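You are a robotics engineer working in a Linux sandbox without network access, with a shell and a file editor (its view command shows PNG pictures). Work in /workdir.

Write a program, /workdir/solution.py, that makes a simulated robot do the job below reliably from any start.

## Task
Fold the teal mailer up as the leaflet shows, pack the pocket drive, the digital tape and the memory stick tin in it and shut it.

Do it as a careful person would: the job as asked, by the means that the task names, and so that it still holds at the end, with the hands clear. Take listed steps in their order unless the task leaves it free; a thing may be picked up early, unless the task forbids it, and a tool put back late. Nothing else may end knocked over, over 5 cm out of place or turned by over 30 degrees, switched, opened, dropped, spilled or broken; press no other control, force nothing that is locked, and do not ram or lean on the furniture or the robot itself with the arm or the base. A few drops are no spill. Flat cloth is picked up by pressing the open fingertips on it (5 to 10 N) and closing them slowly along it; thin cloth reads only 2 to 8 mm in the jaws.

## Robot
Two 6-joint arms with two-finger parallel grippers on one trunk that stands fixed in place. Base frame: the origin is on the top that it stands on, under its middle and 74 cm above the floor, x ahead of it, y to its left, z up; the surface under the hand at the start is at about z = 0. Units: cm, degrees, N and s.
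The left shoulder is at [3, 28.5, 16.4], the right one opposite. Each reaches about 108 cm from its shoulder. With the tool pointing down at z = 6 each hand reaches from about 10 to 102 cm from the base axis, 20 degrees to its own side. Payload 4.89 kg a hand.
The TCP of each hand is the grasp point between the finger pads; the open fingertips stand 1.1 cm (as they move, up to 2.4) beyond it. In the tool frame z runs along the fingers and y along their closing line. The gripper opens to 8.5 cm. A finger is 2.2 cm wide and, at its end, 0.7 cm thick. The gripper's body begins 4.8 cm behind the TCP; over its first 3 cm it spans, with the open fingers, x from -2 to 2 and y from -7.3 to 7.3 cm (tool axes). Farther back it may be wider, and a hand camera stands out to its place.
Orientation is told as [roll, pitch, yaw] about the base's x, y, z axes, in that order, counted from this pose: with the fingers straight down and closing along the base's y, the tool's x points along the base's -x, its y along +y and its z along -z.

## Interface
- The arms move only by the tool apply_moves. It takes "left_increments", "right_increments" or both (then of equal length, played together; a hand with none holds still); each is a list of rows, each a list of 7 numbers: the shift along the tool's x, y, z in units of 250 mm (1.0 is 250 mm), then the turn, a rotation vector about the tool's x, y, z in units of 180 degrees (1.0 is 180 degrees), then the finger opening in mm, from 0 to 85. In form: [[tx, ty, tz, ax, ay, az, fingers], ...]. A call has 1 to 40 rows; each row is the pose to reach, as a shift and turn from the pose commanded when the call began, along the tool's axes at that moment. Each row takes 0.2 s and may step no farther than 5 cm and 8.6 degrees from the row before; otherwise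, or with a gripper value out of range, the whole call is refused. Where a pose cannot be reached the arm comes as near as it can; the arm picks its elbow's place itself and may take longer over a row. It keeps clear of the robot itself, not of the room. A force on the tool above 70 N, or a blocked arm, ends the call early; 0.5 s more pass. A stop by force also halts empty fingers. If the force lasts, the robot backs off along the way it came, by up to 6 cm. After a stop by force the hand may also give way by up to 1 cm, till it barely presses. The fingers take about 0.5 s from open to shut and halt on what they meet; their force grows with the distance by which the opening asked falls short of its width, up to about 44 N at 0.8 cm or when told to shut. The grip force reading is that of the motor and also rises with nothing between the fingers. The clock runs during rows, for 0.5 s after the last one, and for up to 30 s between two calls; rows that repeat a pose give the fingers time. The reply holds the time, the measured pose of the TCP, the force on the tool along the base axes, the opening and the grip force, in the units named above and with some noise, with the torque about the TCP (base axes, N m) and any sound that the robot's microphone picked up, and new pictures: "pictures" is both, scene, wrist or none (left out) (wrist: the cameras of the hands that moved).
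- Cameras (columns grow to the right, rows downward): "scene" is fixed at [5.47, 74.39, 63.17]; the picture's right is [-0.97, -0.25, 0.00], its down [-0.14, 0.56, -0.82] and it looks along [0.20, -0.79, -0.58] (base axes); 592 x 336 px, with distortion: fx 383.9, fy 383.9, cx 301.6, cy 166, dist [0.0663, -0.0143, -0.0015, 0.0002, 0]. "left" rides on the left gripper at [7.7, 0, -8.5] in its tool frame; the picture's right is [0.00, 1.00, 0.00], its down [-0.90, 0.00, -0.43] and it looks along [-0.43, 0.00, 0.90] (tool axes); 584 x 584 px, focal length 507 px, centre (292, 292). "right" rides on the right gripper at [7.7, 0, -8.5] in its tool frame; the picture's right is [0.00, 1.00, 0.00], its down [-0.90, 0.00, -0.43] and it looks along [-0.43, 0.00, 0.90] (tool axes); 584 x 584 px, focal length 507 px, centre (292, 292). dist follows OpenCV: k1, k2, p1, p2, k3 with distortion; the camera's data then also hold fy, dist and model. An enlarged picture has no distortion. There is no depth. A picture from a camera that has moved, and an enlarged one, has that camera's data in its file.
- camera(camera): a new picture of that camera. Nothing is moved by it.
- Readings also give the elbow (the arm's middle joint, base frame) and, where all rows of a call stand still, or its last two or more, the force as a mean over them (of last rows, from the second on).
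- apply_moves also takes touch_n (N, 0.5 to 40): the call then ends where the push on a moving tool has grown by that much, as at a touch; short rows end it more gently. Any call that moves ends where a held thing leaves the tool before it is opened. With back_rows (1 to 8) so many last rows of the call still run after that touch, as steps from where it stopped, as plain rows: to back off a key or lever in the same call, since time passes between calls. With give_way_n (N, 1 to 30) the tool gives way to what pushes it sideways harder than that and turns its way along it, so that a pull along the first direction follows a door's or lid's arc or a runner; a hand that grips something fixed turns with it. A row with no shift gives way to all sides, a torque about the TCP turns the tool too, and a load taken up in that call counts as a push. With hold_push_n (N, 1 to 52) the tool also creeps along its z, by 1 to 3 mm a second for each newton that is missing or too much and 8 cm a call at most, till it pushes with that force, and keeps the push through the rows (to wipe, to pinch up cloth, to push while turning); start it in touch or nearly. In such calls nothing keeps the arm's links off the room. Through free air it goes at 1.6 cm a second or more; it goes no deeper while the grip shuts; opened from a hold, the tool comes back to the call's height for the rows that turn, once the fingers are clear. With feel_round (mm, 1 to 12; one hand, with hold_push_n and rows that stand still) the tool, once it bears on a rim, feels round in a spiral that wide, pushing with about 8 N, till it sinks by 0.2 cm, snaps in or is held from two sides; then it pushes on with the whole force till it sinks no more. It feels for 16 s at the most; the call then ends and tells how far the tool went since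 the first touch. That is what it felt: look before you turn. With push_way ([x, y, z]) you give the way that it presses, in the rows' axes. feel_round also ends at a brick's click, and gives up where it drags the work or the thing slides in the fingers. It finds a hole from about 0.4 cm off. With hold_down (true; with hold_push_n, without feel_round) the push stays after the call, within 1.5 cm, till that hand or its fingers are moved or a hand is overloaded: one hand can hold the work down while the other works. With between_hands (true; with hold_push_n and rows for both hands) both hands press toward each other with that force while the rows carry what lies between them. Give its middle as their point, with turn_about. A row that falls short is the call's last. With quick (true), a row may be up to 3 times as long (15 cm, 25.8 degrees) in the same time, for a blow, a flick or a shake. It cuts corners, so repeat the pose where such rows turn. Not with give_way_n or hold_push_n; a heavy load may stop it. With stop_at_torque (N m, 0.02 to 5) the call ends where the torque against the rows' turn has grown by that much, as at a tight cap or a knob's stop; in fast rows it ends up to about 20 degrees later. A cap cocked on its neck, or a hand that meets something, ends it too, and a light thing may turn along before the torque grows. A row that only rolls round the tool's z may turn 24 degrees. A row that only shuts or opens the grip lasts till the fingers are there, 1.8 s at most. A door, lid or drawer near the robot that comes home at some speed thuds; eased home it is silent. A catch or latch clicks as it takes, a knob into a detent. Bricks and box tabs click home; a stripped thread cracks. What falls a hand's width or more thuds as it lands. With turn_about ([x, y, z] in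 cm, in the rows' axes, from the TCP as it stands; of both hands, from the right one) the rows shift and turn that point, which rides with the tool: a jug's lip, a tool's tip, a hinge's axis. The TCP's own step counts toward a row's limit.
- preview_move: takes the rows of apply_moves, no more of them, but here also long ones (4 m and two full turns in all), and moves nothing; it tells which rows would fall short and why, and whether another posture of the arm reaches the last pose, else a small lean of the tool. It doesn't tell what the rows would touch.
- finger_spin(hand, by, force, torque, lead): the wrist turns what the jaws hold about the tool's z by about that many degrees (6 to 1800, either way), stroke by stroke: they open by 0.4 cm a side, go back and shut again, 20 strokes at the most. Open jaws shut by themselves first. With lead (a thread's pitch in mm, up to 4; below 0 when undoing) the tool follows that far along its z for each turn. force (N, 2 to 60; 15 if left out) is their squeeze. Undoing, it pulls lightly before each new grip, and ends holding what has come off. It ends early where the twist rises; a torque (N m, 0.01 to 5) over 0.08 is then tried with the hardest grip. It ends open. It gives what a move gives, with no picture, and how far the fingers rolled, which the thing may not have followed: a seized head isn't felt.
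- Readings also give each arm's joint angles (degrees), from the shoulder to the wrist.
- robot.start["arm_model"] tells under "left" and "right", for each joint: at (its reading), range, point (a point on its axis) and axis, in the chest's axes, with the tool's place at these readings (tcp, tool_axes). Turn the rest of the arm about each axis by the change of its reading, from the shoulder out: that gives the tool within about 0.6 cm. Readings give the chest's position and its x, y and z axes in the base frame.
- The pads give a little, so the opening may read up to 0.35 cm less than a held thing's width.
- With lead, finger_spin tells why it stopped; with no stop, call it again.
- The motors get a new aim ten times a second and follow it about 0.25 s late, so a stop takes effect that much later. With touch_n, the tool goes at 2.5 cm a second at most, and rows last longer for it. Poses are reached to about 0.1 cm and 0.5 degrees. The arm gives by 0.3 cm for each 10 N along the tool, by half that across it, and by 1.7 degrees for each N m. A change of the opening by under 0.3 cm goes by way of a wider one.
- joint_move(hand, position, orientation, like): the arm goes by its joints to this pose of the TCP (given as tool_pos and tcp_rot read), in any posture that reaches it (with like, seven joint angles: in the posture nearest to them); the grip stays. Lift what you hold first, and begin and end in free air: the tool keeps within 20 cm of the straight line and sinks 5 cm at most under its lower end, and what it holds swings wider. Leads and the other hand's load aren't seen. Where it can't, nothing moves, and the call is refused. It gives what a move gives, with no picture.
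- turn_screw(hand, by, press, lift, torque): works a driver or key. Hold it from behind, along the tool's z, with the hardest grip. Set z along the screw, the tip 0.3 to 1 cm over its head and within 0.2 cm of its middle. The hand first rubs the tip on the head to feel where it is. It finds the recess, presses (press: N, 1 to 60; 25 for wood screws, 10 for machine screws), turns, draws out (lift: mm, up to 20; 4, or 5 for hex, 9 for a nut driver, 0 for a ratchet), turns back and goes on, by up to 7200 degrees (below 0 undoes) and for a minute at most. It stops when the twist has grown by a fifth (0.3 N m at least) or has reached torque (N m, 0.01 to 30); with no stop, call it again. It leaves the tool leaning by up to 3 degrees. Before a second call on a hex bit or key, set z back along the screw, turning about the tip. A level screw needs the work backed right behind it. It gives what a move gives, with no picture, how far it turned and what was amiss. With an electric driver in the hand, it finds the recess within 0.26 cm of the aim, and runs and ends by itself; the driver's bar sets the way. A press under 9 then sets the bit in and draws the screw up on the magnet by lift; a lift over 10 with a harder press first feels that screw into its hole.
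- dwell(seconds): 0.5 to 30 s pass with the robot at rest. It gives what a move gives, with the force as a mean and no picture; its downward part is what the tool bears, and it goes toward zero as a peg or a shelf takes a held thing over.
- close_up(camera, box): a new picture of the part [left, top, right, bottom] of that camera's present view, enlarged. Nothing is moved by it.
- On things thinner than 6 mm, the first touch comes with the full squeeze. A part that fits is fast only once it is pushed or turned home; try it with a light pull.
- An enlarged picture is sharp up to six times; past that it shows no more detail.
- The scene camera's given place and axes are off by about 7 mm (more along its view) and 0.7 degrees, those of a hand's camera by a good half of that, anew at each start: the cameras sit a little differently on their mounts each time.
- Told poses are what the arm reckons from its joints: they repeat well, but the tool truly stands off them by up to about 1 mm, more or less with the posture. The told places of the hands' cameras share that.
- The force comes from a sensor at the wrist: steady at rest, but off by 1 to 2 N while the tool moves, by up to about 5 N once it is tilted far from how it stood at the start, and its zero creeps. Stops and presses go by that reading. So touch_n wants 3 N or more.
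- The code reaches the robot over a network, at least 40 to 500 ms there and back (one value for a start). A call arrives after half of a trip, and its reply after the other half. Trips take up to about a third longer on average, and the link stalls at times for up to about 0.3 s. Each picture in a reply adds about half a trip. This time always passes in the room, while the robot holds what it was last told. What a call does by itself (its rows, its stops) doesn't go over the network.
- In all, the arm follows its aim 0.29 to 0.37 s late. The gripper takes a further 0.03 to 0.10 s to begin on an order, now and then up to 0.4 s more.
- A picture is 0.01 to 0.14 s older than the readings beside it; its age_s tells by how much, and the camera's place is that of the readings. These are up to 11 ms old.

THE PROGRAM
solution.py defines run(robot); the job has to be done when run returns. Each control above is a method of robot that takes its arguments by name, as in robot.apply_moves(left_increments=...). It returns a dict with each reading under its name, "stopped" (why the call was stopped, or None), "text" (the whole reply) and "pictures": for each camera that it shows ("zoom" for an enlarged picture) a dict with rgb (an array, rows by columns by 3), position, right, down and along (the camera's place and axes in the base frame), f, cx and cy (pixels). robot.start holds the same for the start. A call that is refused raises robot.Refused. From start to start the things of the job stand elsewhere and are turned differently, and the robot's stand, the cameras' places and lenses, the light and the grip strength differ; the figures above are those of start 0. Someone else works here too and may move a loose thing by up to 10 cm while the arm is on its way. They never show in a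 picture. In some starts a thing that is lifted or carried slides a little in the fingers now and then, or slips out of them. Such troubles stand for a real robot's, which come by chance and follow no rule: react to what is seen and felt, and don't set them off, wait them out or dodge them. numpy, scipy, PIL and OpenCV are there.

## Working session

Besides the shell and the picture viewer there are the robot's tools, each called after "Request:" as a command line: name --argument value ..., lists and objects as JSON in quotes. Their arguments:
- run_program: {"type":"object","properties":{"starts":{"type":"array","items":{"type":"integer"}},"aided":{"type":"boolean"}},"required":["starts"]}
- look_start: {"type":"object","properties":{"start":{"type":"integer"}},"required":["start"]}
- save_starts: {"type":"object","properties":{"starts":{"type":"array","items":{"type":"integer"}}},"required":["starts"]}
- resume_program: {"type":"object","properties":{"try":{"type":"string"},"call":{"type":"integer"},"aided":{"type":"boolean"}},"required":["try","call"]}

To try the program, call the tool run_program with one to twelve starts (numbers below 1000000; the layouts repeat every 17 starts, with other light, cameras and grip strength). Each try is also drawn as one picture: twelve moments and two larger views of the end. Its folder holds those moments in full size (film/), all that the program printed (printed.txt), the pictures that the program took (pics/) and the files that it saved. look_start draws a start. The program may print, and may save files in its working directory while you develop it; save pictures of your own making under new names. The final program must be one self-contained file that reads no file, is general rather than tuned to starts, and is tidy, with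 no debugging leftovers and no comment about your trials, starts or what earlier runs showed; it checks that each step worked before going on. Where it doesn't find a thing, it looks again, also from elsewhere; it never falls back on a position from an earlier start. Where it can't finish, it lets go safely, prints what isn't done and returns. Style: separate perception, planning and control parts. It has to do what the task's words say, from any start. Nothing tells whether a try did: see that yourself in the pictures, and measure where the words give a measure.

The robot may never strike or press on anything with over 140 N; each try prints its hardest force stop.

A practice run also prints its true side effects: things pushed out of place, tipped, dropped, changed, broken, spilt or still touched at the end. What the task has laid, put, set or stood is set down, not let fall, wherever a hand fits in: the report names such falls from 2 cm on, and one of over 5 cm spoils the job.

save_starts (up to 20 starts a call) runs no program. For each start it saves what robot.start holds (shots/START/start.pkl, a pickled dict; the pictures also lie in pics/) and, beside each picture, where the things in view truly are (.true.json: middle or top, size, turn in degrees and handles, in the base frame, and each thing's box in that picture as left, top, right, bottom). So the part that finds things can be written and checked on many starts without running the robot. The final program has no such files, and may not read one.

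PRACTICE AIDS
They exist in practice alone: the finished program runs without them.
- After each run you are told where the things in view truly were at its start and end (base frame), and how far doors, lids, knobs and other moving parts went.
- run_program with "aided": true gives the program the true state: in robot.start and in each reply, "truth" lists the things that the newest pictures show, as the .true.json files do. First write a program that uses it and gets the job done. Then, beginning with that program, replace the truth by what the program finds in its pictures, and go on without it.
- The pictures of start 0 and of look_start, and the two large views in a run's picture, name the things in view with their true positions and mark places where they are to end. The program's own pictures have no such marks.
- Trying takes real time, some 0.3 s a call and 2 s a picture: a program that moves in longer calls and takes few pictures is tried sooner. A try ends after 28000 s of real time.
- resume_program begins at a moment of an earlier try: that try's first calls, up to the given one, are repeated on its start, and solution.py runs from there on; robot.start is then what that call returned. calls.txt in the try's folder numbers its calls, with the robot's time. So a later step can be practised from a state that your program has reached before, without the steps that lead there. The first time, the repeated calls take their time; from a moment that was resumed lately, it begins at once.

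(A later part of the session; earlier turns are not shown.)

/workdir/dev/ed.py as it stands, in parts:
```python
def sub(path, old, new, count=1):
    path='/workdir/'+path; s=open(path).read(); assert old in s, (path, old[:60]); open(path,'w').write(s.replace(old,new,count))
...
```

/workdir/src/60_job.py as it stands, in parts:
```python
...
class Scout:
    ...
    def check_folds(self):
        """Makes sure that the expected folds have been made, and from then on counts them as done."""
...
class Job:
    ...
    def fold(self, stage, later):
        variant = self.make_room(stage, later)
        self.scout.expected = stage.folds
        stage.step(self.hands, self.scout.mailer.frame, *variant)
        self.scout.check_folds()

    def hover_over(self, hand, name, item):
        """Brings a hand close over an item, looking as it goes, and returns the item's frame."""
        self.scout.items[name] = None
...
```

```bash
cd /workdir && cat src/20_perception.py
```

```text
# ======================================================================================
# Perception
# ======================================================================================

class View:
    """A picture of a hand's camera. `mount` is how far that camera sits off its told place
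    (turn and shift in its own axes); `blockers` are balls round the robot's own parts."""

    def __init__(self, picture, hand, mount, blockers):
        self.hand, self.mount = hand, mount
        self.told_axes = np.array([picture['right'], picture['down'], picture['along']], float).T
        self.told_place = np.array(picture['position'], float)
        self.focal, self.centre = picture['f'], np.array([picture['cx'], picture['cy']]) - 0.5
        self.rgb = cv2.GaussianBlur(np.asarray(picture['rgb'], np.float32), (0, 0), 0.8)
        red, green, blue = cv2.split(self.rgb + 4)
        self.teal = (green > 1.3 * red) & (green > 0.92 * blue)
        self.patches = ndimage.label(self.teal)[0]
        self.greenness = green - red
        hidden = np.zeros(red.shape, np.uint8)
        depths = (blockers[:, :3] - self.place) @ self.axes[:, 2]
        for ball, depth in zip(blockers, depths):
            if depth > 1.5 * ball[3]:
                fill(hidden, self.project(ball[:3] + 1.15 * ball[3] * BALL_SKIN))
        self.seen = (hidden == 0) | self.teal

    @property
    def axes(self):
        return self.told_axes @ turn(self.mount[:3], 1.0)

    @property
    def place(self):
        return self.told_place + self.told_axes @ self.mount[3:]

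    def project(self, points):
        local = (points - self.place) @ self.axes
        return self.centre + self.focal * local[..., :2] / np.maximum(local[..., 2:], 1.0)


BALL_SKIN = np.array([d / np.linalg.norm(d) for d in itertools.product((-1, 0, 1), repeat=3) if any(d)])


def fill(mask, pixels, value=1):
    corners = np.round(np.clip(pixels, -2e4, 2e4) * 16).astype(np.int32)
    cv2.fillConvexPoly(mask, cv2.convexHull(corners), value, shift=4)


def sample(image, pixels):
    """The image's values at these pixels; 0 outside it."""
    return ndimage.map_coordinates(np.asarray(image, np.float32), [pixels[..., 1], pixels[..., 0]], order=1)


def from_above(view, image, grid):
    """The image as it would lie on the points of `grid`."""
    return cv2.remap(np.asarray(image, np.float32), view.project(grid).astype(np.float32), None, cv2.INTER_LINEAR)


def rim_samples():
    """Points along each panel's rim when flat: the panel's number, the point, the way out."""
    rows = []
    for number, (_, _, _, outline) in enumerate(PANELS.values()):
        for a, b in zip(outline, np.roll(outline, -1, 0)):
            length = np.linalg.norm(b - a)
            out = np.cross(b - a, UP) / length
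            out *= np.sign(out @ (a - outline.mean(0)))
            count = int(length / 0.8)
            rows += [(number, *(a + (b - a) * (k + 1) / (count + 1)), *out) for k in range(count)]
    rows = np.array(rows)
    return rows[:, 0].astype(int), rows[:, 1:4], rows[:, 4:]


RIM_PANEL, RIM_POINT, RIM_OUT = rim_samples()


class Mailer:
    """Where the mailer lies and how its creases stand."""

    def __init__(self, frame, folds, placed=None):
        self.frame, self.folds, self.placed = frame, dict(folds), placed or panel_placements(folds)
        self.rots = frame.rot @ np.array([self.placed[name][0] for name in PANELS])
        self.shifts = frame.to_base([self.placed[name][1] for name in PANELS])

    def moved(self, frame):
        return Mailer(frame, self.folds, self.placed)

    def place(self, panels, points):
        return np.einsum('nij,nj->ni', self.rots[panels], points) + self.shifts[panels]

    def facing(self, view):
        """For each panel, the step from its middle layer to the face that the view sees."""
        return np.sign(np.sum((view.place - self.shifts) * self.rots[:, :, 2], 1))[:, None] * UP * CARD / 2

    def silhouette(self, view, step=1):
        mask = np.zeros(view.teal[::step, ::step].shape, np.uint8)
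        corners = [(outline + face) @ rot.T + shift
                   for (*_, outline), face, rot, shift in zip(PANELS.values(), self.facing(view), self.rots, self.shifts)]
        pixels = view.project(np.vstack(corners)) / step
        for polygon in np.split(pixels, np.cumsum([len(c) for c in corners])[:-1]):
            fill(mask, polygon)
        return mask > 0


def overlap(mailer, views, step=4):
    """How well the model's silhouettes match the teal patches that they touch, from 0 to 1."""
    both = either = 0
    for view in views:
        model, patches = mailer.silhouette(view, step) & view.seen[::step, ::step], view.patches[::step, ::step]
        sizes = np.bincount(patches.ravel())
        covered = np.bincount(patches[model], minlength=len(sizes))
        both, either = both + covered[1:].sum(), either + covered[0] + sizes[1:][covered[1:] > 0].sum()
    return both / max(either, 1)


def match_edges(mailer, view, reach):
    """Pairs points of the model's silhouette with the nearest teal edge within `reach` cm.
    Also tells which of the silhouette's points have one."""
    points = RIM_POINT + mailer.facing(view)[RIM_PANEL]
    world = mailer.place(RIM_PANEL, points)
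    pixels = view.project(world)
    along = view.project(mailer.place(RIM_PANEL, points + 0.1 * np.cross(RIM_OUT, UP))) - pixels
    outward = view.project(mailer.place(RIM_PANEL, points + 0.1 * RIM_OUT)) - pixels
    normals = along[:, ::-1] * (1, -1) / np.maximum(np.linalg.norm(along, axis=1, keepdims=True), 1e-9)
    normals *= np.where(np.sum(normals * outward, 1, keepdims=True) < 0, -1, 1)
    scale = view.focal / np.linalg.norm(world - view.place, axis=1, keepdims=True)
    open_ground = view.seen & ~mailer.silhouette(view)
    rim = np.all([sample(open_ground, pixels + normals * np.maximum(2.5, way * scale)) > 0.9 for way in (0.2, 0.7)], 0)
    ways = np.linspace(-reach, reach, 41)
    lines = pixels[:, None] + ways[:, None] * (normals * scale)[:, None]
    inner, outer = lines - 1.5 * normals[:, None], lines + 1.5 * normals[:, None]
    crossing = (sample(view.teal, 2 * inner - lines) > 0.5) & (sample(view.seen & ~view.teal, 2 * outer - lines) > 0.5)
    drop = np.maximum(sample(view.greenness, inner) - sample(view.greenness, outer), 0) * crossing
    best = np.argmax(drop * (1 - 0.5 * np.abs(ways) / reach), 1)
    found = rim & (drop.max(1) > 0)
    targets = lines[np.arange(len(lines)), best]
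    return RIM_PANEL[found], points[found], targets[found], (normals / scale)[found], found[rim]


def agreement(mailer, views):
    """The share of the model's silhouettes that runs along teal edges."""
    found = np.concatenate([match_edges(mailer, view, 0.4)[-1] for view in views])
    return found.sum() / max(len(found), 1)


def refine(mailer, views, loose=None, calibrate=False, reaches=(1.6, 0.8, 0.4)):
    """Fits the mailer's place to the edges of its silhouettes, with the creases in `loose`
    ({name: likely error}) and, if asked, the mounts of the cameras."""
    loose = loose or {}
    mounts = list({view.hand: view.mount for view in views}.values()) if calibrate else []
    prior = np.r_[mailer.frame.xy, mailer.frame.yaw, [mailer.folds.get(name, 0.0) for name in loose], np.zeros(6 * len(mounts))]
    spread = np.r_[5, 5, 10, list(loose.values()), [0.4, 0.4, 0.4, 0.4, 0.4, 0.7] * len(mounts)]
    values = np.concatenate([prior[:3 + len(loose)], *mounts])

    def build(values):
        for mount, error in zip(mounts, values[3 + len(loose):].reshape(-1, 6)):
            mount[:] = error
        return Mailer(Frame(*values[:3]), {**mailer.folds, **dict(zip(loose, values[3:]))})

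    def misfit(values, pairs):
        model = build(values)
        gaps = [np.sum((view.project(model.place(panels, points)) - targets) * normals, 1)
                for view, (panels, points, targets, normals, _) in zip(views, pairs)]
        gaps = np.concatenate(gaps) / 0.08
        return np.r_[0.4 * np.sign(gaps) * np.sqrt(np.log1p(gaps ** 2)), (values - prior) / spread]

    for reach in reaches:
        pairs = [match_edges(build(values), view, reach) for view in views]
        values = optimize.least_squares(misfit, values, args=(pairs,), x_scale=spread, max_nfev=12).x
    return build(values)


def search_mailer(views, folds):
    """The mailer's rough place, wherever it lies in the pictures; None if there is no teal."""
    view = max(views, key=lambda view: view.teal.sum())
    if not view.teal.any():
        return None
    row, column = ndimage.center_of_mass(view.patches == np.argmax(np.bincount(view.patches[view.teal])))
    ray = view.axes @ [*(([column, row] - view.centre) / view.focal), 1.0]
    middle = (view.place - ray * view.place[2] / ray[2])[:2]
    shape = Mailer(BASE, folds)

    def climb(place, stride):
        score = overlap(shape.moved(Frame(*place)), views, 8)
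        while True:
            tries = [place + sign * step for step in np.diag([1, 1, 3]) * stride for sign in (-1, 1)]
            scores = [overlap(shape.moved(Frame(*tried)), views, 8) for tried in tries]
            if max(scores) <= score:
                return score, place
            score, place = max(scores), tries[np.argmax(scores)]

    found = [(0, np.array([*(middle - 4 * heading(yaw + 90)), yaw])) for yaw in range(0, 360, 30)]
    for stride, keep in ((4, 5), (2, 2), (0.7, 1)):
        found = sorted((climb(place, stride) for _, place in found), key=lambda result: -result[0])[:keep]
    return shape.moved(Frame(*found[0][1]))


def track_mailer(views, mailer, expected):
    """Fits the mailer near its last place, or failing that anywhere, with its folds somewhere on their way to `expected`."""
    shapes = [{**mailer.folds, **{name: part * fold + (1 - part) * mailer.folds.get(name, 0) for name, fold in expected.items()}}
              for part in np.linspace(1, 0, 9 if expected else 1)]
    loose = dict.fromkeys(shapes[0], 10)

    def settle(frame):
        likeliest = max(shapes, key=lambda folds: overlap(Mailer(frame, folds), views) - 0.004 * shapes.index(folds))
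        fit = refine(Mailer(frame, likeliest), views, loose)
        return agreement(fit, views), fit

    fits = [settle(mailer.frame)]
    for folds in shapes[::8]:
        rough = fits[-1][0] < 0.75 and search_mailer(views, folds)
        if rough:
            fits.append(settle(rough.frame))
    return max(fits, key=lambda fit: fit[0])[1]


def flap_fold(mailer, views, name):
    """A standing flap's fold, told by the thin brown line of its cut upper edge."""
    on_flap = RIM_PANEL == list(PANELS).index(name)
    panels, points, outs = RIM_PANEL[on_flap], RIM_POINT[on_flap], RIM_OUT[on_flap]
    lines = [cv2.GaussianBlur(cv2.morphologyEx(-view.greenness / view.rgb.mean(), cv2.MORPH_TOPHAT, np.ones((9, 9))), (0, 0), 2)
             for view in views]

    def clearness(fold):
        model = Mailer(mailer.frame, {**mailer.folds, name: fold})
        rim = model.place(panels, points)
        upper = rim[(model.place(panels, points + outs) - rim)[:, 2] > 0.3]
        return np.mean([np.median(sample(image, view.project(upper))) for image, view in zip(lines, views)]) if len(upper) else 0

    return max(range(-40, 141, 3), key=clearness)


def search_item(view, name, top, middle, span, yaws, cell):
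    """The best match for an item's outline and label at the height `top`: its score and frame."""
    length, width, _ = ITEMS[name]
    ticks = np.arange(-span - length / 2, span + length / 2, cell)
    grid = np.stack([*np.meshgrid(ticks, ticks), np.full((len(ticks),) * 2, top)], -1)
    red, green, blue = cv2.split(view.rgb + 4)
    is_blue, is_red = blue > 1.4 * red, red / green > 1.25 * np.maximum(green / blue, 1) ** 1.5
    colour = {'pocket drive': is_blue * 2.2 - 0.8, 'digital tape': is_red * 2.2 - 0.8}.get(name, -2.0 * (is_blue | is_red))
    layers = np.dstack([np.log(view.rgb + 12), colour - 2.0 * view.teal])
    layers[[0, -1]] = layers[:, [0, -1]] = np.nan
    best = (-np.inf, None)
    for yaw in yaws:
        frame = Frame(*middle, yaw)
        above = from_above(view, layers, frame.to_base(grid))
        smooth = cv2.GaussianBlur(above[..., :3], (0, 0), 0.1 / cell)
        slopes = [np.nan_to_num(np.abs(np.gradient(smooth, cell, axis=axis)).sum(2)) for axis in (1, 0)]
        score = np.minimum(cv2.blur(np.nan_to_num(above[..., 3]), (round(width / cell), round(length / cell))), 0)
        for share in ((1, 1), LABEL_SHARE):
            size = np.array([width * share[1], length * share[0]]) / cell
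            for k in (0, 1):
                edge = np.maximum(slopes[k] - slopes[1 - k], 0)
                side = ndimage.uniform_filter1d(edge / (edge + 1.5), round(size[1 - k]), axis=k)
                score += (np.roll(side, round(size[k] / 2), 1 - k) + np.roll(side, -round(size[k] / 2), 1 - k)) / 8
        score[np.abs(grid[..., :2]).max(2) > span] = -1
        if score.max() > best[0]:
            best = (score.max(), Frame(*frame.to_base(grid.reshape(-1, 3)[score.argmax()])[:2], yaw))
    return best


def find_item(views, name, floor, middle, span):
    """The frame of an item (v along its length) that lies within `span` of `middle`, or None."""
    top = floor + ITEMS[name][2]
    rough = [(*search_item(view, name, top, middle, span, range(0, 180, 6), 0.25), view) for view in views]
    _, frame, view = max(rough, key=lambda result: result[0])
    score, frame = search_item(view, name, top, frame.xy, 1, frame.yaw + np.arange(-4, 5), 0.06)
    return frame if score > 0.4 else None


class Table:
    """A map of the table: where it is bare, where it ends, and how high things on it may be."""
    CELL = 0.5
    LEVELS = (0, 2.5, 6.5, 11, 18, 27)
    CORNER = np.array([-25.0, -70.0])
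    GRID = np.stack(np.meshgrid(np.arange(-25, 90, CELL), np.arange(-70, 70, CELL), [0.0], indexing='ij'), -1)[:, :, 0]

    def __init__(self, views, mailer, items):
        bare = np.any([from_above(view, self._bare(view, mailer), self.GRID) > 0.5 for view in views], 0)
        top = np.zeros(bare.shape, np.uint8)
        fill(top, np.argwhere(bare)[:, ::-1])
        from_feet, from_post = self._distance_from(ARM_FEET), self._distance_from(POST)
        things = ndimage.binary_opening((top > 0) & ~bare & (from_feet > 2) & (from_post > 2), iterations=5)
        things = ndimage.binary_dilation(things, iterations=4, mask=~bare)
        things = things[tuple(ndimage.distance_transform_edt(top == 0, return_indices=True)[1])]
        heights = things * np.maximum(1.7 * self._distance(~things), 6.5)
        for item in items:
            heights[things & np.all(np.abs(item.from_base(self.GRID)[..., :2]) < (8, 11), axis=2)] = 2.5
        self.flat_room = np.minimum(self._distance(things) - 0.5, from_feet)
        self.low_room = np.minimum(self.flat_room, self._distance_from(POST[:1]))
        self.support = self._distance(top == 0)
        self.room_below = np.dstack([self._distance(heights > level) for level in self.LEVELS[:-1]])

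    @staticmethod
    def _bare(view, mailer):
        """The smooth, evenly coloured ground round the mailer, and the mailer itself."""
        card = mailer.silhouette(view)
        ring = ndimage.binary_dilation(card, iterations=20) & ~ndimage.binary_dilation(card, iterations=8) & view.seen
        if not ring.any():
            return card
        tones = np.log(cv2.GaussianBlur(view.rgb, (0, 0), 1.3) + 12)
        tint = np.diff(tones, axis=2)
        plain = view.seen & (np.hypot(*np.gradient(tones.mean(2))) < 0.02)
        plain &= np.abs(tint - np.median(tint[ring], 0)).sum(2) < 0.13
        patches, _ = ndimage.label(ndimage.binary_erosion(plain, iterations=3, border_value=1))
        borders = np.bincount(patches[ring], minlength=patches.max() + 1)
        return ndimage.binary_dilation(card | (patches > 0) & (borders[patches] > 0.06 * ring.sum()), iterations=6)

    def _distance(self, mask):
        if not mask.any():
            return np.full(mask.shape, 99.0)
        return self.CELL * (ndimage.distance_transform_edt(~mask) - ndimage.distance_transform_edt(mask))

    def _distance_from(self, balls):
        return np.min(np.linalg.norm(self.GRID[:, :, None, :2] - balls[:, :2], axis=3) - balls[:, 3], 2)

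    def read(self, layer, points):
        cells = np.clip(np.round((points[..., :2] - self.CORNER) / self.CELL).astype(int), 0, np.array(layer.shape[:2]) - 1)
        return layer[cells[..., 0], cells[..., 1]]
```

```bash
cd /workdir && cat src/30_planning.py dev/exp_job.py dev/ed.py dev/brief.sh dev/lg.sh
```

```text
# ======================================================================================
# Planning
# ======================================================================================

LEAST_ROOM, ENOUGH_ROOM, AMPLE_ROOM = -0.3, 0.3, 2.0
NOMINAL = Frame(0, 0, -90)


class Rehearsal:
    """Stands in for the hands, and only notes the poses that a step takes them through."""

    def __init__(self, step, *variant):
        self.aim, self.moments, self.clicks = {}, [], 0
        step(self, NOMINAL, *variant)

    def move(self, paths, **_):
        marks = lambda pose: np.array([pose.tip, pose.tip + pose.rot @ (8, 0, -HAND_LENGTH)])
        for hand, path in paths.items():
            for pose in path:
                self.aim[hand], other = pose, self.aim.get(OTHER[hand])
                if not any(h == hand and o is other and np.abs(marks(p) - marks(pose)).max() < 1.2 for h, p, o in self.moments):
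                    self.moments.append((hand, pose, other))

    def knead(self, hand, waypoints):
        self.move({hand: waypoints})

    def at(self, hand):
        return self.aim[hand]

    def ignore(self, *_):
        return 1

    travel = move
    confirm = expect = feel = force = grip = loaded = press_down = wait = width = ignore


def carried(points, places):
    """Points given about the nominal frame, for the mailer at each of the places (x, y, yaw)."""
    turned = np.exp(1j * np.radians(places[:, 2:] - NOMINAL.yaw)) * (points[:, 0] + 1j * points[:, 1])
    return np.stack(np.broadcast_arrays(turned.real + places[:, :1], turned.imag + places[:, 1:2], points[:, 2]), -1)


def gap(first, second):
    """The least distance between two sets of balls, for each row of sets."""
    a, b = first[..., :3], second[..., :3]
    squares = np.sum(a * a, -1)[..., None] + np.sum(b * b, -1)[..., None, :] - 2 * a @ np.swapaxes(b, -1, -2)
    return (np.sqrt(np.abs(squares)) - first[..., 3:] - second[..., None, :, 3]).min((-1, -2), initial=99)


def as_balls(points):
    return np.concatenate([points, np.zeros(points.shape[:-1] + (1,))], -1)


def card_points(folds):
    return Mailer(NOMINAL, folds).place(RIM_PANEL, RIM_POINT)


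def thinned(points):
    """The outermost point in each cube of 4 cm."""
    points = points[np.argsort(-np.linalg.norm(points[:, :2], axis=1))]
    return points[np.unique(np.floor(points / 4), axis=0, return_index=True)[1]]


def carried_arm(hand, pose, places):
    rots = Rotation.from_rotvec(np.radians(places[:, 2:] - NOMINAL.yaw) * UP).as_matrix() @ pose.rot
    return arm_balls(hand, carried(pose.tip[None], places)[:, 0], rots, np.full(len(places), pose.grip))


def watching_arm(hand, places):
    pose = watching(hand, BASE.xy)
    return arm_balls(hand, lookout(hand, places), np.tile(pose.rot, (len(places), 1, 1)), np.full(len(places), pose.grip))


def wrist_room(places, hand, pose):
    """How far the wrist is from being too near to its shoulder, or too far from it."""
    wrist = carried(pose.tip[None] - HAND_LENGTH * pose.rot[:, 2], places)[:, 0] - SHOULDER[hand]
    reach = np.linalg.norm(wrist, axis=1)
    return np.min([reach - 28.5, 80 - reach, np.linalg.norm(wrist[:, :2], axis=1) - 19,
                   (175 - np.abs(wrap(pose.yaw + places[:, 2] - NOMINAL.yaw - MIDDLE_YAW[hand]))) / 4], 0)


def arm_room(table, places, hand, pose):
    """The balls round an arm, and how much room it has to its own limits and to all that stands fast."""
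    balls, swing, roll = carried_arm(hand, pose, places)
    yaw = wrap(pose.yaw + places[:, 2] - NOMINAL.yaw, MIDDLE_YAW[hand])
    lower = balls[:, :WRIST_BALL + 2]
    away = np.hypot(np.maximum(table.read(table.room_below, lower), 0), np.maximum(lower[..., 2:3] - table.LEVELS[1:], 0))
    rooms = [wrist_room(places, hand, pose), (168 - np.abs(wrap(roll, swing - yaw))) / 4, gap(lower, ARM_FEET),
             gap(balls, POST), (away - lower[..., 3:]).min((1, 2))]
    if pose.tip[2] < 0.7:
        rooms.append(table.read(table.support, balls[:, 0]) - 2)
    return balls, np.min(rooms, 0)


def hand_room(table, places, hand, pose, other=None, card=np.zeros((0, 3))):
    """How much room an arm has, also to the standing card and to the other arm."""
    balls, room = arm_room(table, places, hand, pose)
    other_arm = carried_arm(OTHER[hand], other, places) if other else watching_arm(OTHER[hand], places)
    wary = np.outer(np.arange(balls.shape[1]) >= WRIST_BALL, (0, 0, 0, 1.4))
    return np.min([room, gap(balls[:, WRIST_BALL + 1:], as_balls(carried(card, places))),
                   gap(balls + wary, other_arm[0] + wary) + (1 if other else 0)], 0)


def card_room(table, places, shapes):
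    """How much room the card has while it goes through these sets of folds. What stays flat
    slides under the post's foot, and what stays low passes under the shoulders."""
    points = np.array([card_points(folds) for folds in shapes])
    rooms = [table.read(table.support, places) - 9,
             gap(as_balls(carried(thinned(points[points[..., 2] > 8]), places)), np.vstack([POST, SHOULDER_SWEEPS]))]
    for room, height in ((table.flat_room, -1), (table.low_room, 0.5)):
        footprint = points[:, points[..., 2].max(0) > height].reshape(-1, 3) * (1, 1, 0)
        rooms.append(table.read(room, carried(thinned(footprint), places)).min(1, initial=99))
    return np.min(rooms, 0)


def carry_ends(places, hand, item):
    """The place of an item where it lies, and where it comes beside the mailer."""
    beside = carried(NOMINAL.to_base([(SIGN[hand] * ENTRY_U, ENTRY_V, 0)]), places)[:, 0, :2]
    first, last = (wrap(yaw, MIDDLE_YAW[hand] - 90) for yaw in (item.yaw, places[:, 2]))
    return np.array([[*item.xy, first]]), np.c_[beside, last]


def carry_room(table, places, folds, part, hand, name, item):
    """The room of an arm at that part of its way from an item to the mailer."""
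    start, beside = carry_ends(places, hand, item)
    pose = item_hold(hand, NOMINAL, name, CARRY_HEIGHT)
    stops = start + part * (beside - start)
    balls, room = arm_room(table, stops, hand, pose)
    card = card_points(folds)
    tall = as_balls(carried(thinned(card[card[:, 2] > 9]), places))
    rooms = [room, gap(balls, tall) - 1, gap(as_balls(carried(CARRY_HEIGHT * UP[None], stops)), tall) - 7]
    if part == 0:
        pose = item_hold(hand, NOMINAL, name, 1)
        rooms += [wrist_room(start, hand, pose) + 1, gap(carried_arm(hand, pose, start)[0], as_balls(carried(thinned(card), places))) - 1]
    return np.min(np.broadcast_arrays(*rooms), 0)


def step_room(table, places, stage, variant, shapes):
    """The least room that the card and the arms have through a whole step, for each place."""
    card, moments = card_points(shapes[0]), Rehearsal(stage.step, *variant).moments
    card = thinned(card[card[:, 2] > 18])
    tests = [lambda some, moment=moment: wrist_room(some, *moment[:2]) for moment in moments]
    tests.append(lambda some: card_room(table, some, shapes))
    if stage.step is reach_in:
        tests += [lambda some, part=part: carry_room(table, some, shapes[0], part, *variant) for part in np.linspace(0, 1, 9)]
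    tests += [lambda some, moment=moment: hand_room(table, some, *moment, card)
              for first in range(7) for moment in moments[::-1][first::7]]
    room = np.full(len(places), 99.0)
    for test in tests:
        alive = np.flatnonzero(room > LEAST_ROOM)
        if len(alive):
            room[alive] = np.minimum(room[alive], test(places[alive]))
    return room


def stage_rooms(table, places, stage, before):
    """The room for each variant of a stage (rows) at each place (columns)."""
    shapes = [before] + [{**before, **stage.folds, **folds} for folds in ({}, *stage.on_the_way)]
    return np.array([step_room(table, places, stage, variant, shapes) for variant in stage.variants])


def room_in_place(table, mailer, stage):
    return stage_rooms(table, np.array([[*mailer.frame.xy, mailer.frame.yaw]]), stage, mailer.folds)[:, 0]


def next_stop(frame, route, stride=5.0):
    """The farthest place along the route that the card can be taken to in one stroke."""
    marks = np.array([(8, 16, 0), (-8, 16, 0), (0, -3, 0)])
    ways = np.array([np.linalg.norm(place.to_base(marks) - frame.to_base(marks), axis=1).max() for place in route])
    number = np.flatnonzero(ways <= ways.min() + stride)[-1]
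    part, place = stride / max(ways[number], stride), route[number]
    return Frame(*(frame.xy + part * (place.xy - frame.xy)), frame.yaw + part * wrap(place.yaw - frame.yaw))


class Roadmap:
    """The cheapest ways to slide the mailer from where it is to each place of a grid."""
    STRIDE = np.array([1.5, 1.5, 6.0])
    TICKS = (np.arange(10, 52, 1.5), np.arange(-27, 28, 1.5), np.arange(0, 360, 6.0))
    PLACES = np.stack(np.meshgrid(*TICKS, indexing='ij'), -1).reshape(-1, 3)

    def __init__(self, frame, tolls):
        self.start = np.array([*frame.xy, frame.yaw])
        numbers = np.arange(len(self.PLACES)).reshape([len(ticks) for ticks in self.TICKS])
        steps = [step for step in itertools.product((-1, 0, 1), repeat=3) if step > (0, 0, 0)]
        tails = np.tile(numbers[1:-1, 1:-1].ravel(), len(steps))
        heads = np.concatenate([np.roll(numbers, step, (0, 1, 2))[1:-1, 1:-1].ravel() for step in steps])
        lengths = np.repeat(np.linalg.norm(np.array(steps) * (1.5, 1.5, 2), axis=1), len(tails) // len(steps))
        graph = sparse.csr_matrix((lengths * (tolls[tails] + tolls[heads]) / 2, (tails, heads)), shape=(numbers.size,) * 2)
        origin = np.argmin(np.abs(wrap(self.PLACES - self.start) / self.STRIDE).sum(1))
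        self.costs, self.parents = csgraph.dijkstra(graph, False, origin, return_predecessors=True)

    def route(self, goal):
        numbers = [goal]
        while self.parents[numbers[0]] >= 0:
            numbers.insert(0, self.parents[numbers[0]])
        places = np.vstack([self.start, self.PLACES[numbers]])
        places[:, 2] = np.degrees(np.unwrap(np.radians(places[:, 2])))
        return [Frame(*place) for place in (*ndimage.gaussian_filter1d(places, 1.0, axis=0, mode='nearest'), places[-1])]


def plan_move(table, mailer, stage, later):
    """The hand and the route that bring the mailer to where a stage can be done, and if possible
    the later ones too. The hand is None while there is no wall to hold."""
    folds, places = mailer.folds, Roadmap.PLACES
    sliding = card_room(table, places, [folds])
    goals = np.flatnonzero(sliding > 0)
    rooms = stage_rooms(table, places[goals], stage, folds)
    roomy = rooms.max(0) > ENOUGH_ROOM
    if not roomy.any():
        raise Failure('there is no room on the table for it')
    goals, rooms = goals[roomy], rooms[:, roomy]
    penalties = 15 * np.maximum(AMPLE_ROOM - rooms.max(0), 0) ** 2 + 0.25 * np.abs(wrap(places[goals, 2] - NOMINAL.yaw))
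    hands = HANDS if folds.get('front', 0) > 60 else [None]
    lasting, reached = np.arange(len(goals)), {**folds, **stage.folds}
    for following in later if hands[0] else ():
        lasting = lasting[stage_rooms(table, places[goals[lasting]], following, reached).max(0) > 0.8]
        penalties[lasting] -= 40
        reached.update(following.folds)
    options, passable = [], sliding > -3
    for hand in hands:
        tolls = np.where(passable, 1 + 3 * np.maximum(AMPLE_ROOM - sliding, 0) ** 2, 1e4)
        if hand:
            tolls[passable] += 30 * np.maximum(1 - hand_room(table, places[passable], hand, handle(hand, NOMINAL)), 0) ** 2
        roadmap = Roadmap(mailer.frame, tolls)
        totals = roadmap.costs[goals] + penalties
        best = np.argmin(totals)
        options.append((totals[best], hand, roadmap.route(goals[best])))
    return min(options, key=lambda option: option[0])[1:]


def lies_in_box(frame, item, name):
    length, width, _ = ITEMS[name]
    corners = frame.from_base(item.to_base([(u, v, 0) for u, v in rectangle(-width / 2, width / 2, -length / 2, length / 2)]))
    return np.all(np.abs(corners[:, :2]) < (FLOOR_U, FLOOR_V + 0.7))


def carry_route(frame, item, hand):
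    """An item's frames on its way from where it lies to over the box."""
    start, beside = carry_ends(np.array([[*frame.xy, frame.yaw]]), hand, item)
    count = int(np.abs((beside - start) / (3, 3, 7.5)).max()) + 2
    return [Frame(*place) for place in np.linspace(start[0], beside[0], count)] + [frame]


PEEK = 'scene'
STATE = None      # path of a state file to resume from
STOP = 99
ATTEMPTS = 3
import traceback as _tb, time as _time
def _short(k): return {'front':'F','back':'B','lid':'L','tuck':'T'}.get(k) or ''.join(w[0] for w in k.split())
def _wrap(cls, name, after):
    f = getattr(cls, name) if not isinstance(cls, dict) else cls[name]
    def call(*a, **k):
        t = _time.process_time(); r = f(*a, **k); after(r, _time.process_time() - t, *a); return r
    if isinstance(cls, dict): cls[name] = call
    else: setattr(cls, name, call)
def _looked(r, t, s, *a):
    m = s.seen; txt = ''
    if 'teal mailer' in TRUTH:
        F = true_frame(); txt = 'err (%.2f %.2f) %.1f' % (*F.from_base((*m.frame.xy, 0))[:2], wrap(m.frame.yaw - F.yaw))
    log('   LOOK (%.1f %.1f %.0f)' % (*m.frame.xy, wrap(m.frame.yaw)), txt, 'ag %.2f' % agreement(m, s.views), ' '.join('%s=%.0f' % (_short(k), v) for k, v in m.folds.items()), '%.1fs' % t)
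def _planned(r, t, tb, m, st, *a):
    log('   PLAN', st.name, r[0], '(%.1f %.1f %.0f)' % (*r[1][-1].xy, wrap(r[1][-1].yaw)), '%.1fs' % t)
def _found(r, t, views, name, *a):
    txt = r and '(%.1f %.1f %.0f)' % (*r.xy, r.yaw)
    if r and name in TRUTH: txt += ' err (%.2f %.2f)' % tuple(-r.from_base(TRUTH[name]['centre'])[:2])
    log('   ITEM', name, txt, '%.1fs' % t)
_wrap(Job, 'make_room', lambda r, t, j, st, *a: log('   ROOM', [v for v in r if isinstance(v,(str,int))], '%.1f' % room_in_place(j.scout.table, j.scout.mailer, st).max())); _wrap(Scout, 'look', _looked); _wrap(globals(), 'plan_move', _planned); _wrap(globals(), 'find_item', _found)
_print = print
def print(*a, **k):
    if 'file' in k: _print(*a, **k)
    else: _print(*a); log('   PRINT', *a)
def run(robot):
    robot = Spy(robot, PEEK if robot.start.get('truth') else None); LAST[0] = robot.start
    job = Job(robot); S = job.scout; first = 0
    if STATE:
        d = _pickle.load(open(STATE, 'rb')); first = d['k']; S.mounts = d['mounts']; S.mailer = Mailer(Frame(*d['frame']), d['folds'])
        S.items = {n: f and Frame(*f) for n, f in d['items'].items()}; S.table = Table.__new__(Table); S.table.__dict__.update(d['table'])
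        MOUNTS[0] = S.mounts; S.look()
    MOUNTS[0] = S.mounts
    tasks = job.tasks()
    def staged(k, words, action):
        def call(*a):
            TAG[0] = words; log('==', k, words, 'call', robot.n, 't', job.hands.reply['t'])
            if S.table and k not in done:
                done.add(k); FRAME[0] = S.mailer.frame
                _pickle.dump({'k': k, 'mounts': S.mounts, 'frame': (*S.mailer.frame.xy, S.mailer.frame.yaw), 'folds': S.mailer.folds,
                              'items': {n: f and (*f.xy, f.yaw) for n, f in S.items.items()}, 'table': {a: b.astype('f4') for a, b in S.table.__dict__.items()}}, open(f'state{k:02d}.pkl', 'wb'))
            return action(*a)
        return call
    done = set()
    job.tasks = lambda: [(w, staged(k, w, f), *a) for k, (w, f, *a) in enumerate(tasks)][first:STOP]
    try: job.run()
    except Exception: log(_tb.format_exc()); _print('EXCEPTION', _tb.format_exc().splitlines()[-1])
    if S.seen and S.seen.folds.get('lid', 0) > 30:
        m = refine(S.seen, S.views + S.side_view(), {'lid': 10, 'back': 3}); log('   SIDE', m.folds['lid'], m.folds['back'])
def sub(path, old, new, count=1):
    path='/workdir/'+path; s=open(path).read(); assert old in s, (path, old[:60]); open(path,'w').write(s.replace(old,new,count))
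def cut(path, start, end, new):
    path='/workdir/'+path; s=open(path).read(); a=s.index(start); b=s.index(end,a+1) if end else len(s); open(path,'w').write(s[:a]+new+s[b:])
M,P,L,C,S,J=('src/%s.py'%n for n in ('10_model','20_perception','30_planning','40_control','50_steps','60_job'))
#!/bin/bash
# brief.sh RUNNUMBER : key lines of each try
cd /workdir; for d in runs/$1_*; do echo "#### $d"; grep -E "${P:-^==|^   [A-Z]|Error|Failure}" $d/log.txt | cut -c1-${W:-170}; done
#!/bin/bash
# lg.sh RUNDIR from to : calls in that range
cd /workdir; awk -v a=$2 -v b=${3:-9999} '{ if ($1 ~ /^[0-9]+$/) n=$1; if (n>=a && n<=b) print }' runs/$1/log.txt | grep -v "^[0-9]* picture<.*| $\|^  File\|^    " | sed -e 's/<<module>//; s/ g0.00//g; s/: the force on the tool changed[^|]*/ /; s/ f(0 0 0)//g; s/ ([a-z]* hand)//; s/  */ /g' | cut -c1-${W:-200}
```

```bash
cd /workdir && grep -n "clicks" src/*.py && cat dev/build.sh && sed -n 1,200p dev/hooks.py | head -120; ls runs | tail -8
```

```text
src/30_planning.py:13:        self.aim, self.moments, self.clicks = {}, [], 0
src/40_control.py:18:        self.clicks = 0
src/40_control.py:79:        self.clicks += self.reply['text'].count('click')
src/50_steps.py:286:        if hands.clicks:
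src/50_steps.py:291:    hands.expect(hands.clicks, 'the tabs did not click home')
#!/bin/bash
# build.sh [exp file]: dev build with hooks; no argument = final build
cd /workdir
if [ -z "$1" ]; then cat src/*.py > solution.py; else cat src/*.py dev/hooks.py $1 > solution.py; fi
python -m py_compile solution.py
# ---------------- dev hooks ----------------
import json as _json, sys as _sys, pickle as _pickle
np.set_printoptions(suppress=True, linewidth=200)
LOG = open('log.txt', 'w')
def log(*a):
    print(*a, file=LOG); LOG.flush()
SH = {'front wall':'F','back wall':'B','lid':'L','tuck flap':'T','left front ear':'lfe','right front ear':'rfe','left back ear':'lbe','right back ear':'rbe','left outer wall':'lo','left wall top':'lt','left inner wall':'li','right outer wall':'ro','right wall top':'rt','right inner wall':'ri','left lid wing':'lw','right lid wing':'rw'}
TRUTH = {}
SHOWN = {}
def note_truth(r):
    for t in r.get('truth') or []: TRUTH[t['name']] = t
    s = []
    names = [t['name'] for t in r.get('truth') or []]
    if 'teal mailer' in names:
        m = TRUTH['teal mailer']; v = (tuple(m['centre']), m['yaw'], m['tilt'])
        if SHOWN.get('M') != v: s.append(f"M{m['centre']} y{m['yaw']:.0f} t{m['tilt']}"); SHOWN['M'] = v
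    for k, v in SH.items():
        if 'teal mailer ' + k in names:
            a = TRUTH['teal mailer ' + k]['now']
            if abs(a - SHOWN.get(v, 0)) >= 1.5: s.append(f"{v}={a:.0f}"); SHOWN[v] = a
    for k in ('pocket drive', 'digital tape', 'memory stick tin'):
        if k in names:
            m = TRUTH[k]; v = (tuple(m['centre']), m['yaw'], m['tilt'])
            if SHOWN.get(k) != v: s.append(f"{k.split()[-1]}{m['centre']} y{m['yaw']:.0f} t{m['tilt']}"); SHOWN[k] = v
    return ' '.join(s)
def true_frame():
    m = TRUTH['teal mailer']
    return Frame(m['centre'][0], m['centre'][1], m['yaw'])
class Spy:
    """Wraps the robot: logs each call; with PEEK adds a scene picture (for the truth)."""
    def __init__(s, robot, peek):
        s._r = robot; s.start = robot.start; s.Refused = robot.Refused; s.peek = peek; s.n = 0
        log('start', note_truth(robot.start))
    def __getattr__(s, name):
        f = getattr(s._r, name)
        def call(**kw):
            if name == 'apply_moves' and s.peek and 'pictures' not in kw: kw['pictures'] = s.peek
            r = f(**kw); s.n += 1
            fr = _sys._getframe(1); where = []
            while fr and len(where) < 2:
                if fr.f_code.co_name not in ('move', '_play', 'call', '<dictcomp>', '<listcomp>', 'go'): where.append(fr.f_code.co_name)
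                fr = fr.f_back
            tru = note_truth(r)
            txt = f"{s.n} {'<'.join(where)} {r.get('t')}"
            if name in ('apply_moves', 'dwell'):
                F = true_frame() if 'teal mailer' in TRUTH else FRAME[0]
                for h in HANDS:
                    if h + '_increments' in kw or np.linalg.norm(r[h + '_contact_force']) > 2:
                        p = Pose.from_reading(r[h + '_tool_pos'], r[h + '_tcp_rot'], 0)
                        txt += f" {h[0].upper() if h + '_increments' in kw else h[0]}"
                        if h + '_increments' in kw: txt += "(%.1f %.1f %.2f) g%.2f " % (*F.from_base(p.tip), r[h + '_grip_width'])
                        txt += "f(%.0f %.0f %.0f)" % tuple(np.array(r[h + '_contact_force']) @ F.rot + 0.0)
                extra = [l for l in r['text'].split('\n') if not l.startswith(('t:', 'left_', 'right_', 'chest', 'left joints', 'right joints', 'pictures', 'truth')) and 'mean' not in l]
                txt += ' ' + ' '.join(e[:110] for e in extra)
            log(txt.replace('-0 ', '0 ').replace('-0)', '0)'), '|', tru)
            if name == 'camera' and kw['camera'] != 'scene':
                _pickle.dump({'pic': r['pictures'][kw['camera']], 'hand': kw['camera'], 'truth': dict(TRUTH), 'tag': TAG[0], 'mount': MOUNTS[0][kw['camera']].copy(), 'reply': {k: v for k, v in LAST[0].items() if k not in ('pictures', 'truth')}}, open(f'view{s.n:03d}.pkl', 'wb'))
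            if name in ('apply_moves', 'dwell'): LAST[0] = r
            return r
        return call
TAG = ['']; MOUNTS = [{h: np.zeros(6) for h in HANDS}]; FRAME = [BASE]; LAST = [{}]
def zoom(robot, P, half=50):
    pic = SCENE[0] = SCENE[0] or robot.camera(camera='scene')['pictures']['scene']
    d = np.array(P) - np.array(pic['position']); z = d @ np.array(pic['along'])
    x = pic['cx'] + pic['f'] * (d @ np.array(pic['right'])) / z; y = pic['cy'] + pic['f'] * (d @ np.array(pic['down'])) / z
    return robot.close_up(camera='scene', box=[max(0, int(x - half * 1.4)), max(0, int(y - half)), min(592, int(x + half * 1.4)), min(336, int(y + half))])
SCENE = [None]

def begin(robot, peek='scene'):
    robot = Spy(robot, peek); H = Hands(robot); LAST[0] = robot.start
    SCENE[0] = robot.camera(camera='scene')['pictures']['scene']
    for h in HANDS:
        if robot.start[h + '_grip_force'] > 10 or H.width(h) < 0.15: H.aim[h].grip = 0
        if np.linalg.norm(H.force(h)) > 2.5: H.reply = dict(H.reply, stopped=None); H._note_aim(h, H.aim[h], True)
    return robot, H, true_frame()
035_start10
036_start10
037_start17
037_start18
037_start19
037_start20
037_start24
037_start27
```

```bash
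cd /workdir && python - <<'E'
import sys; sys.path.insert(0,'dev')
from ed import *
sub(J,"""        self.scout.check_folds()

    def hover_over""","""        self.scout.check_folds()
        self.hands.clicks = 0

    def hover_over""")
E
dev/build.sh dev/exp_job.py && echo ok
```

```text
ok
```

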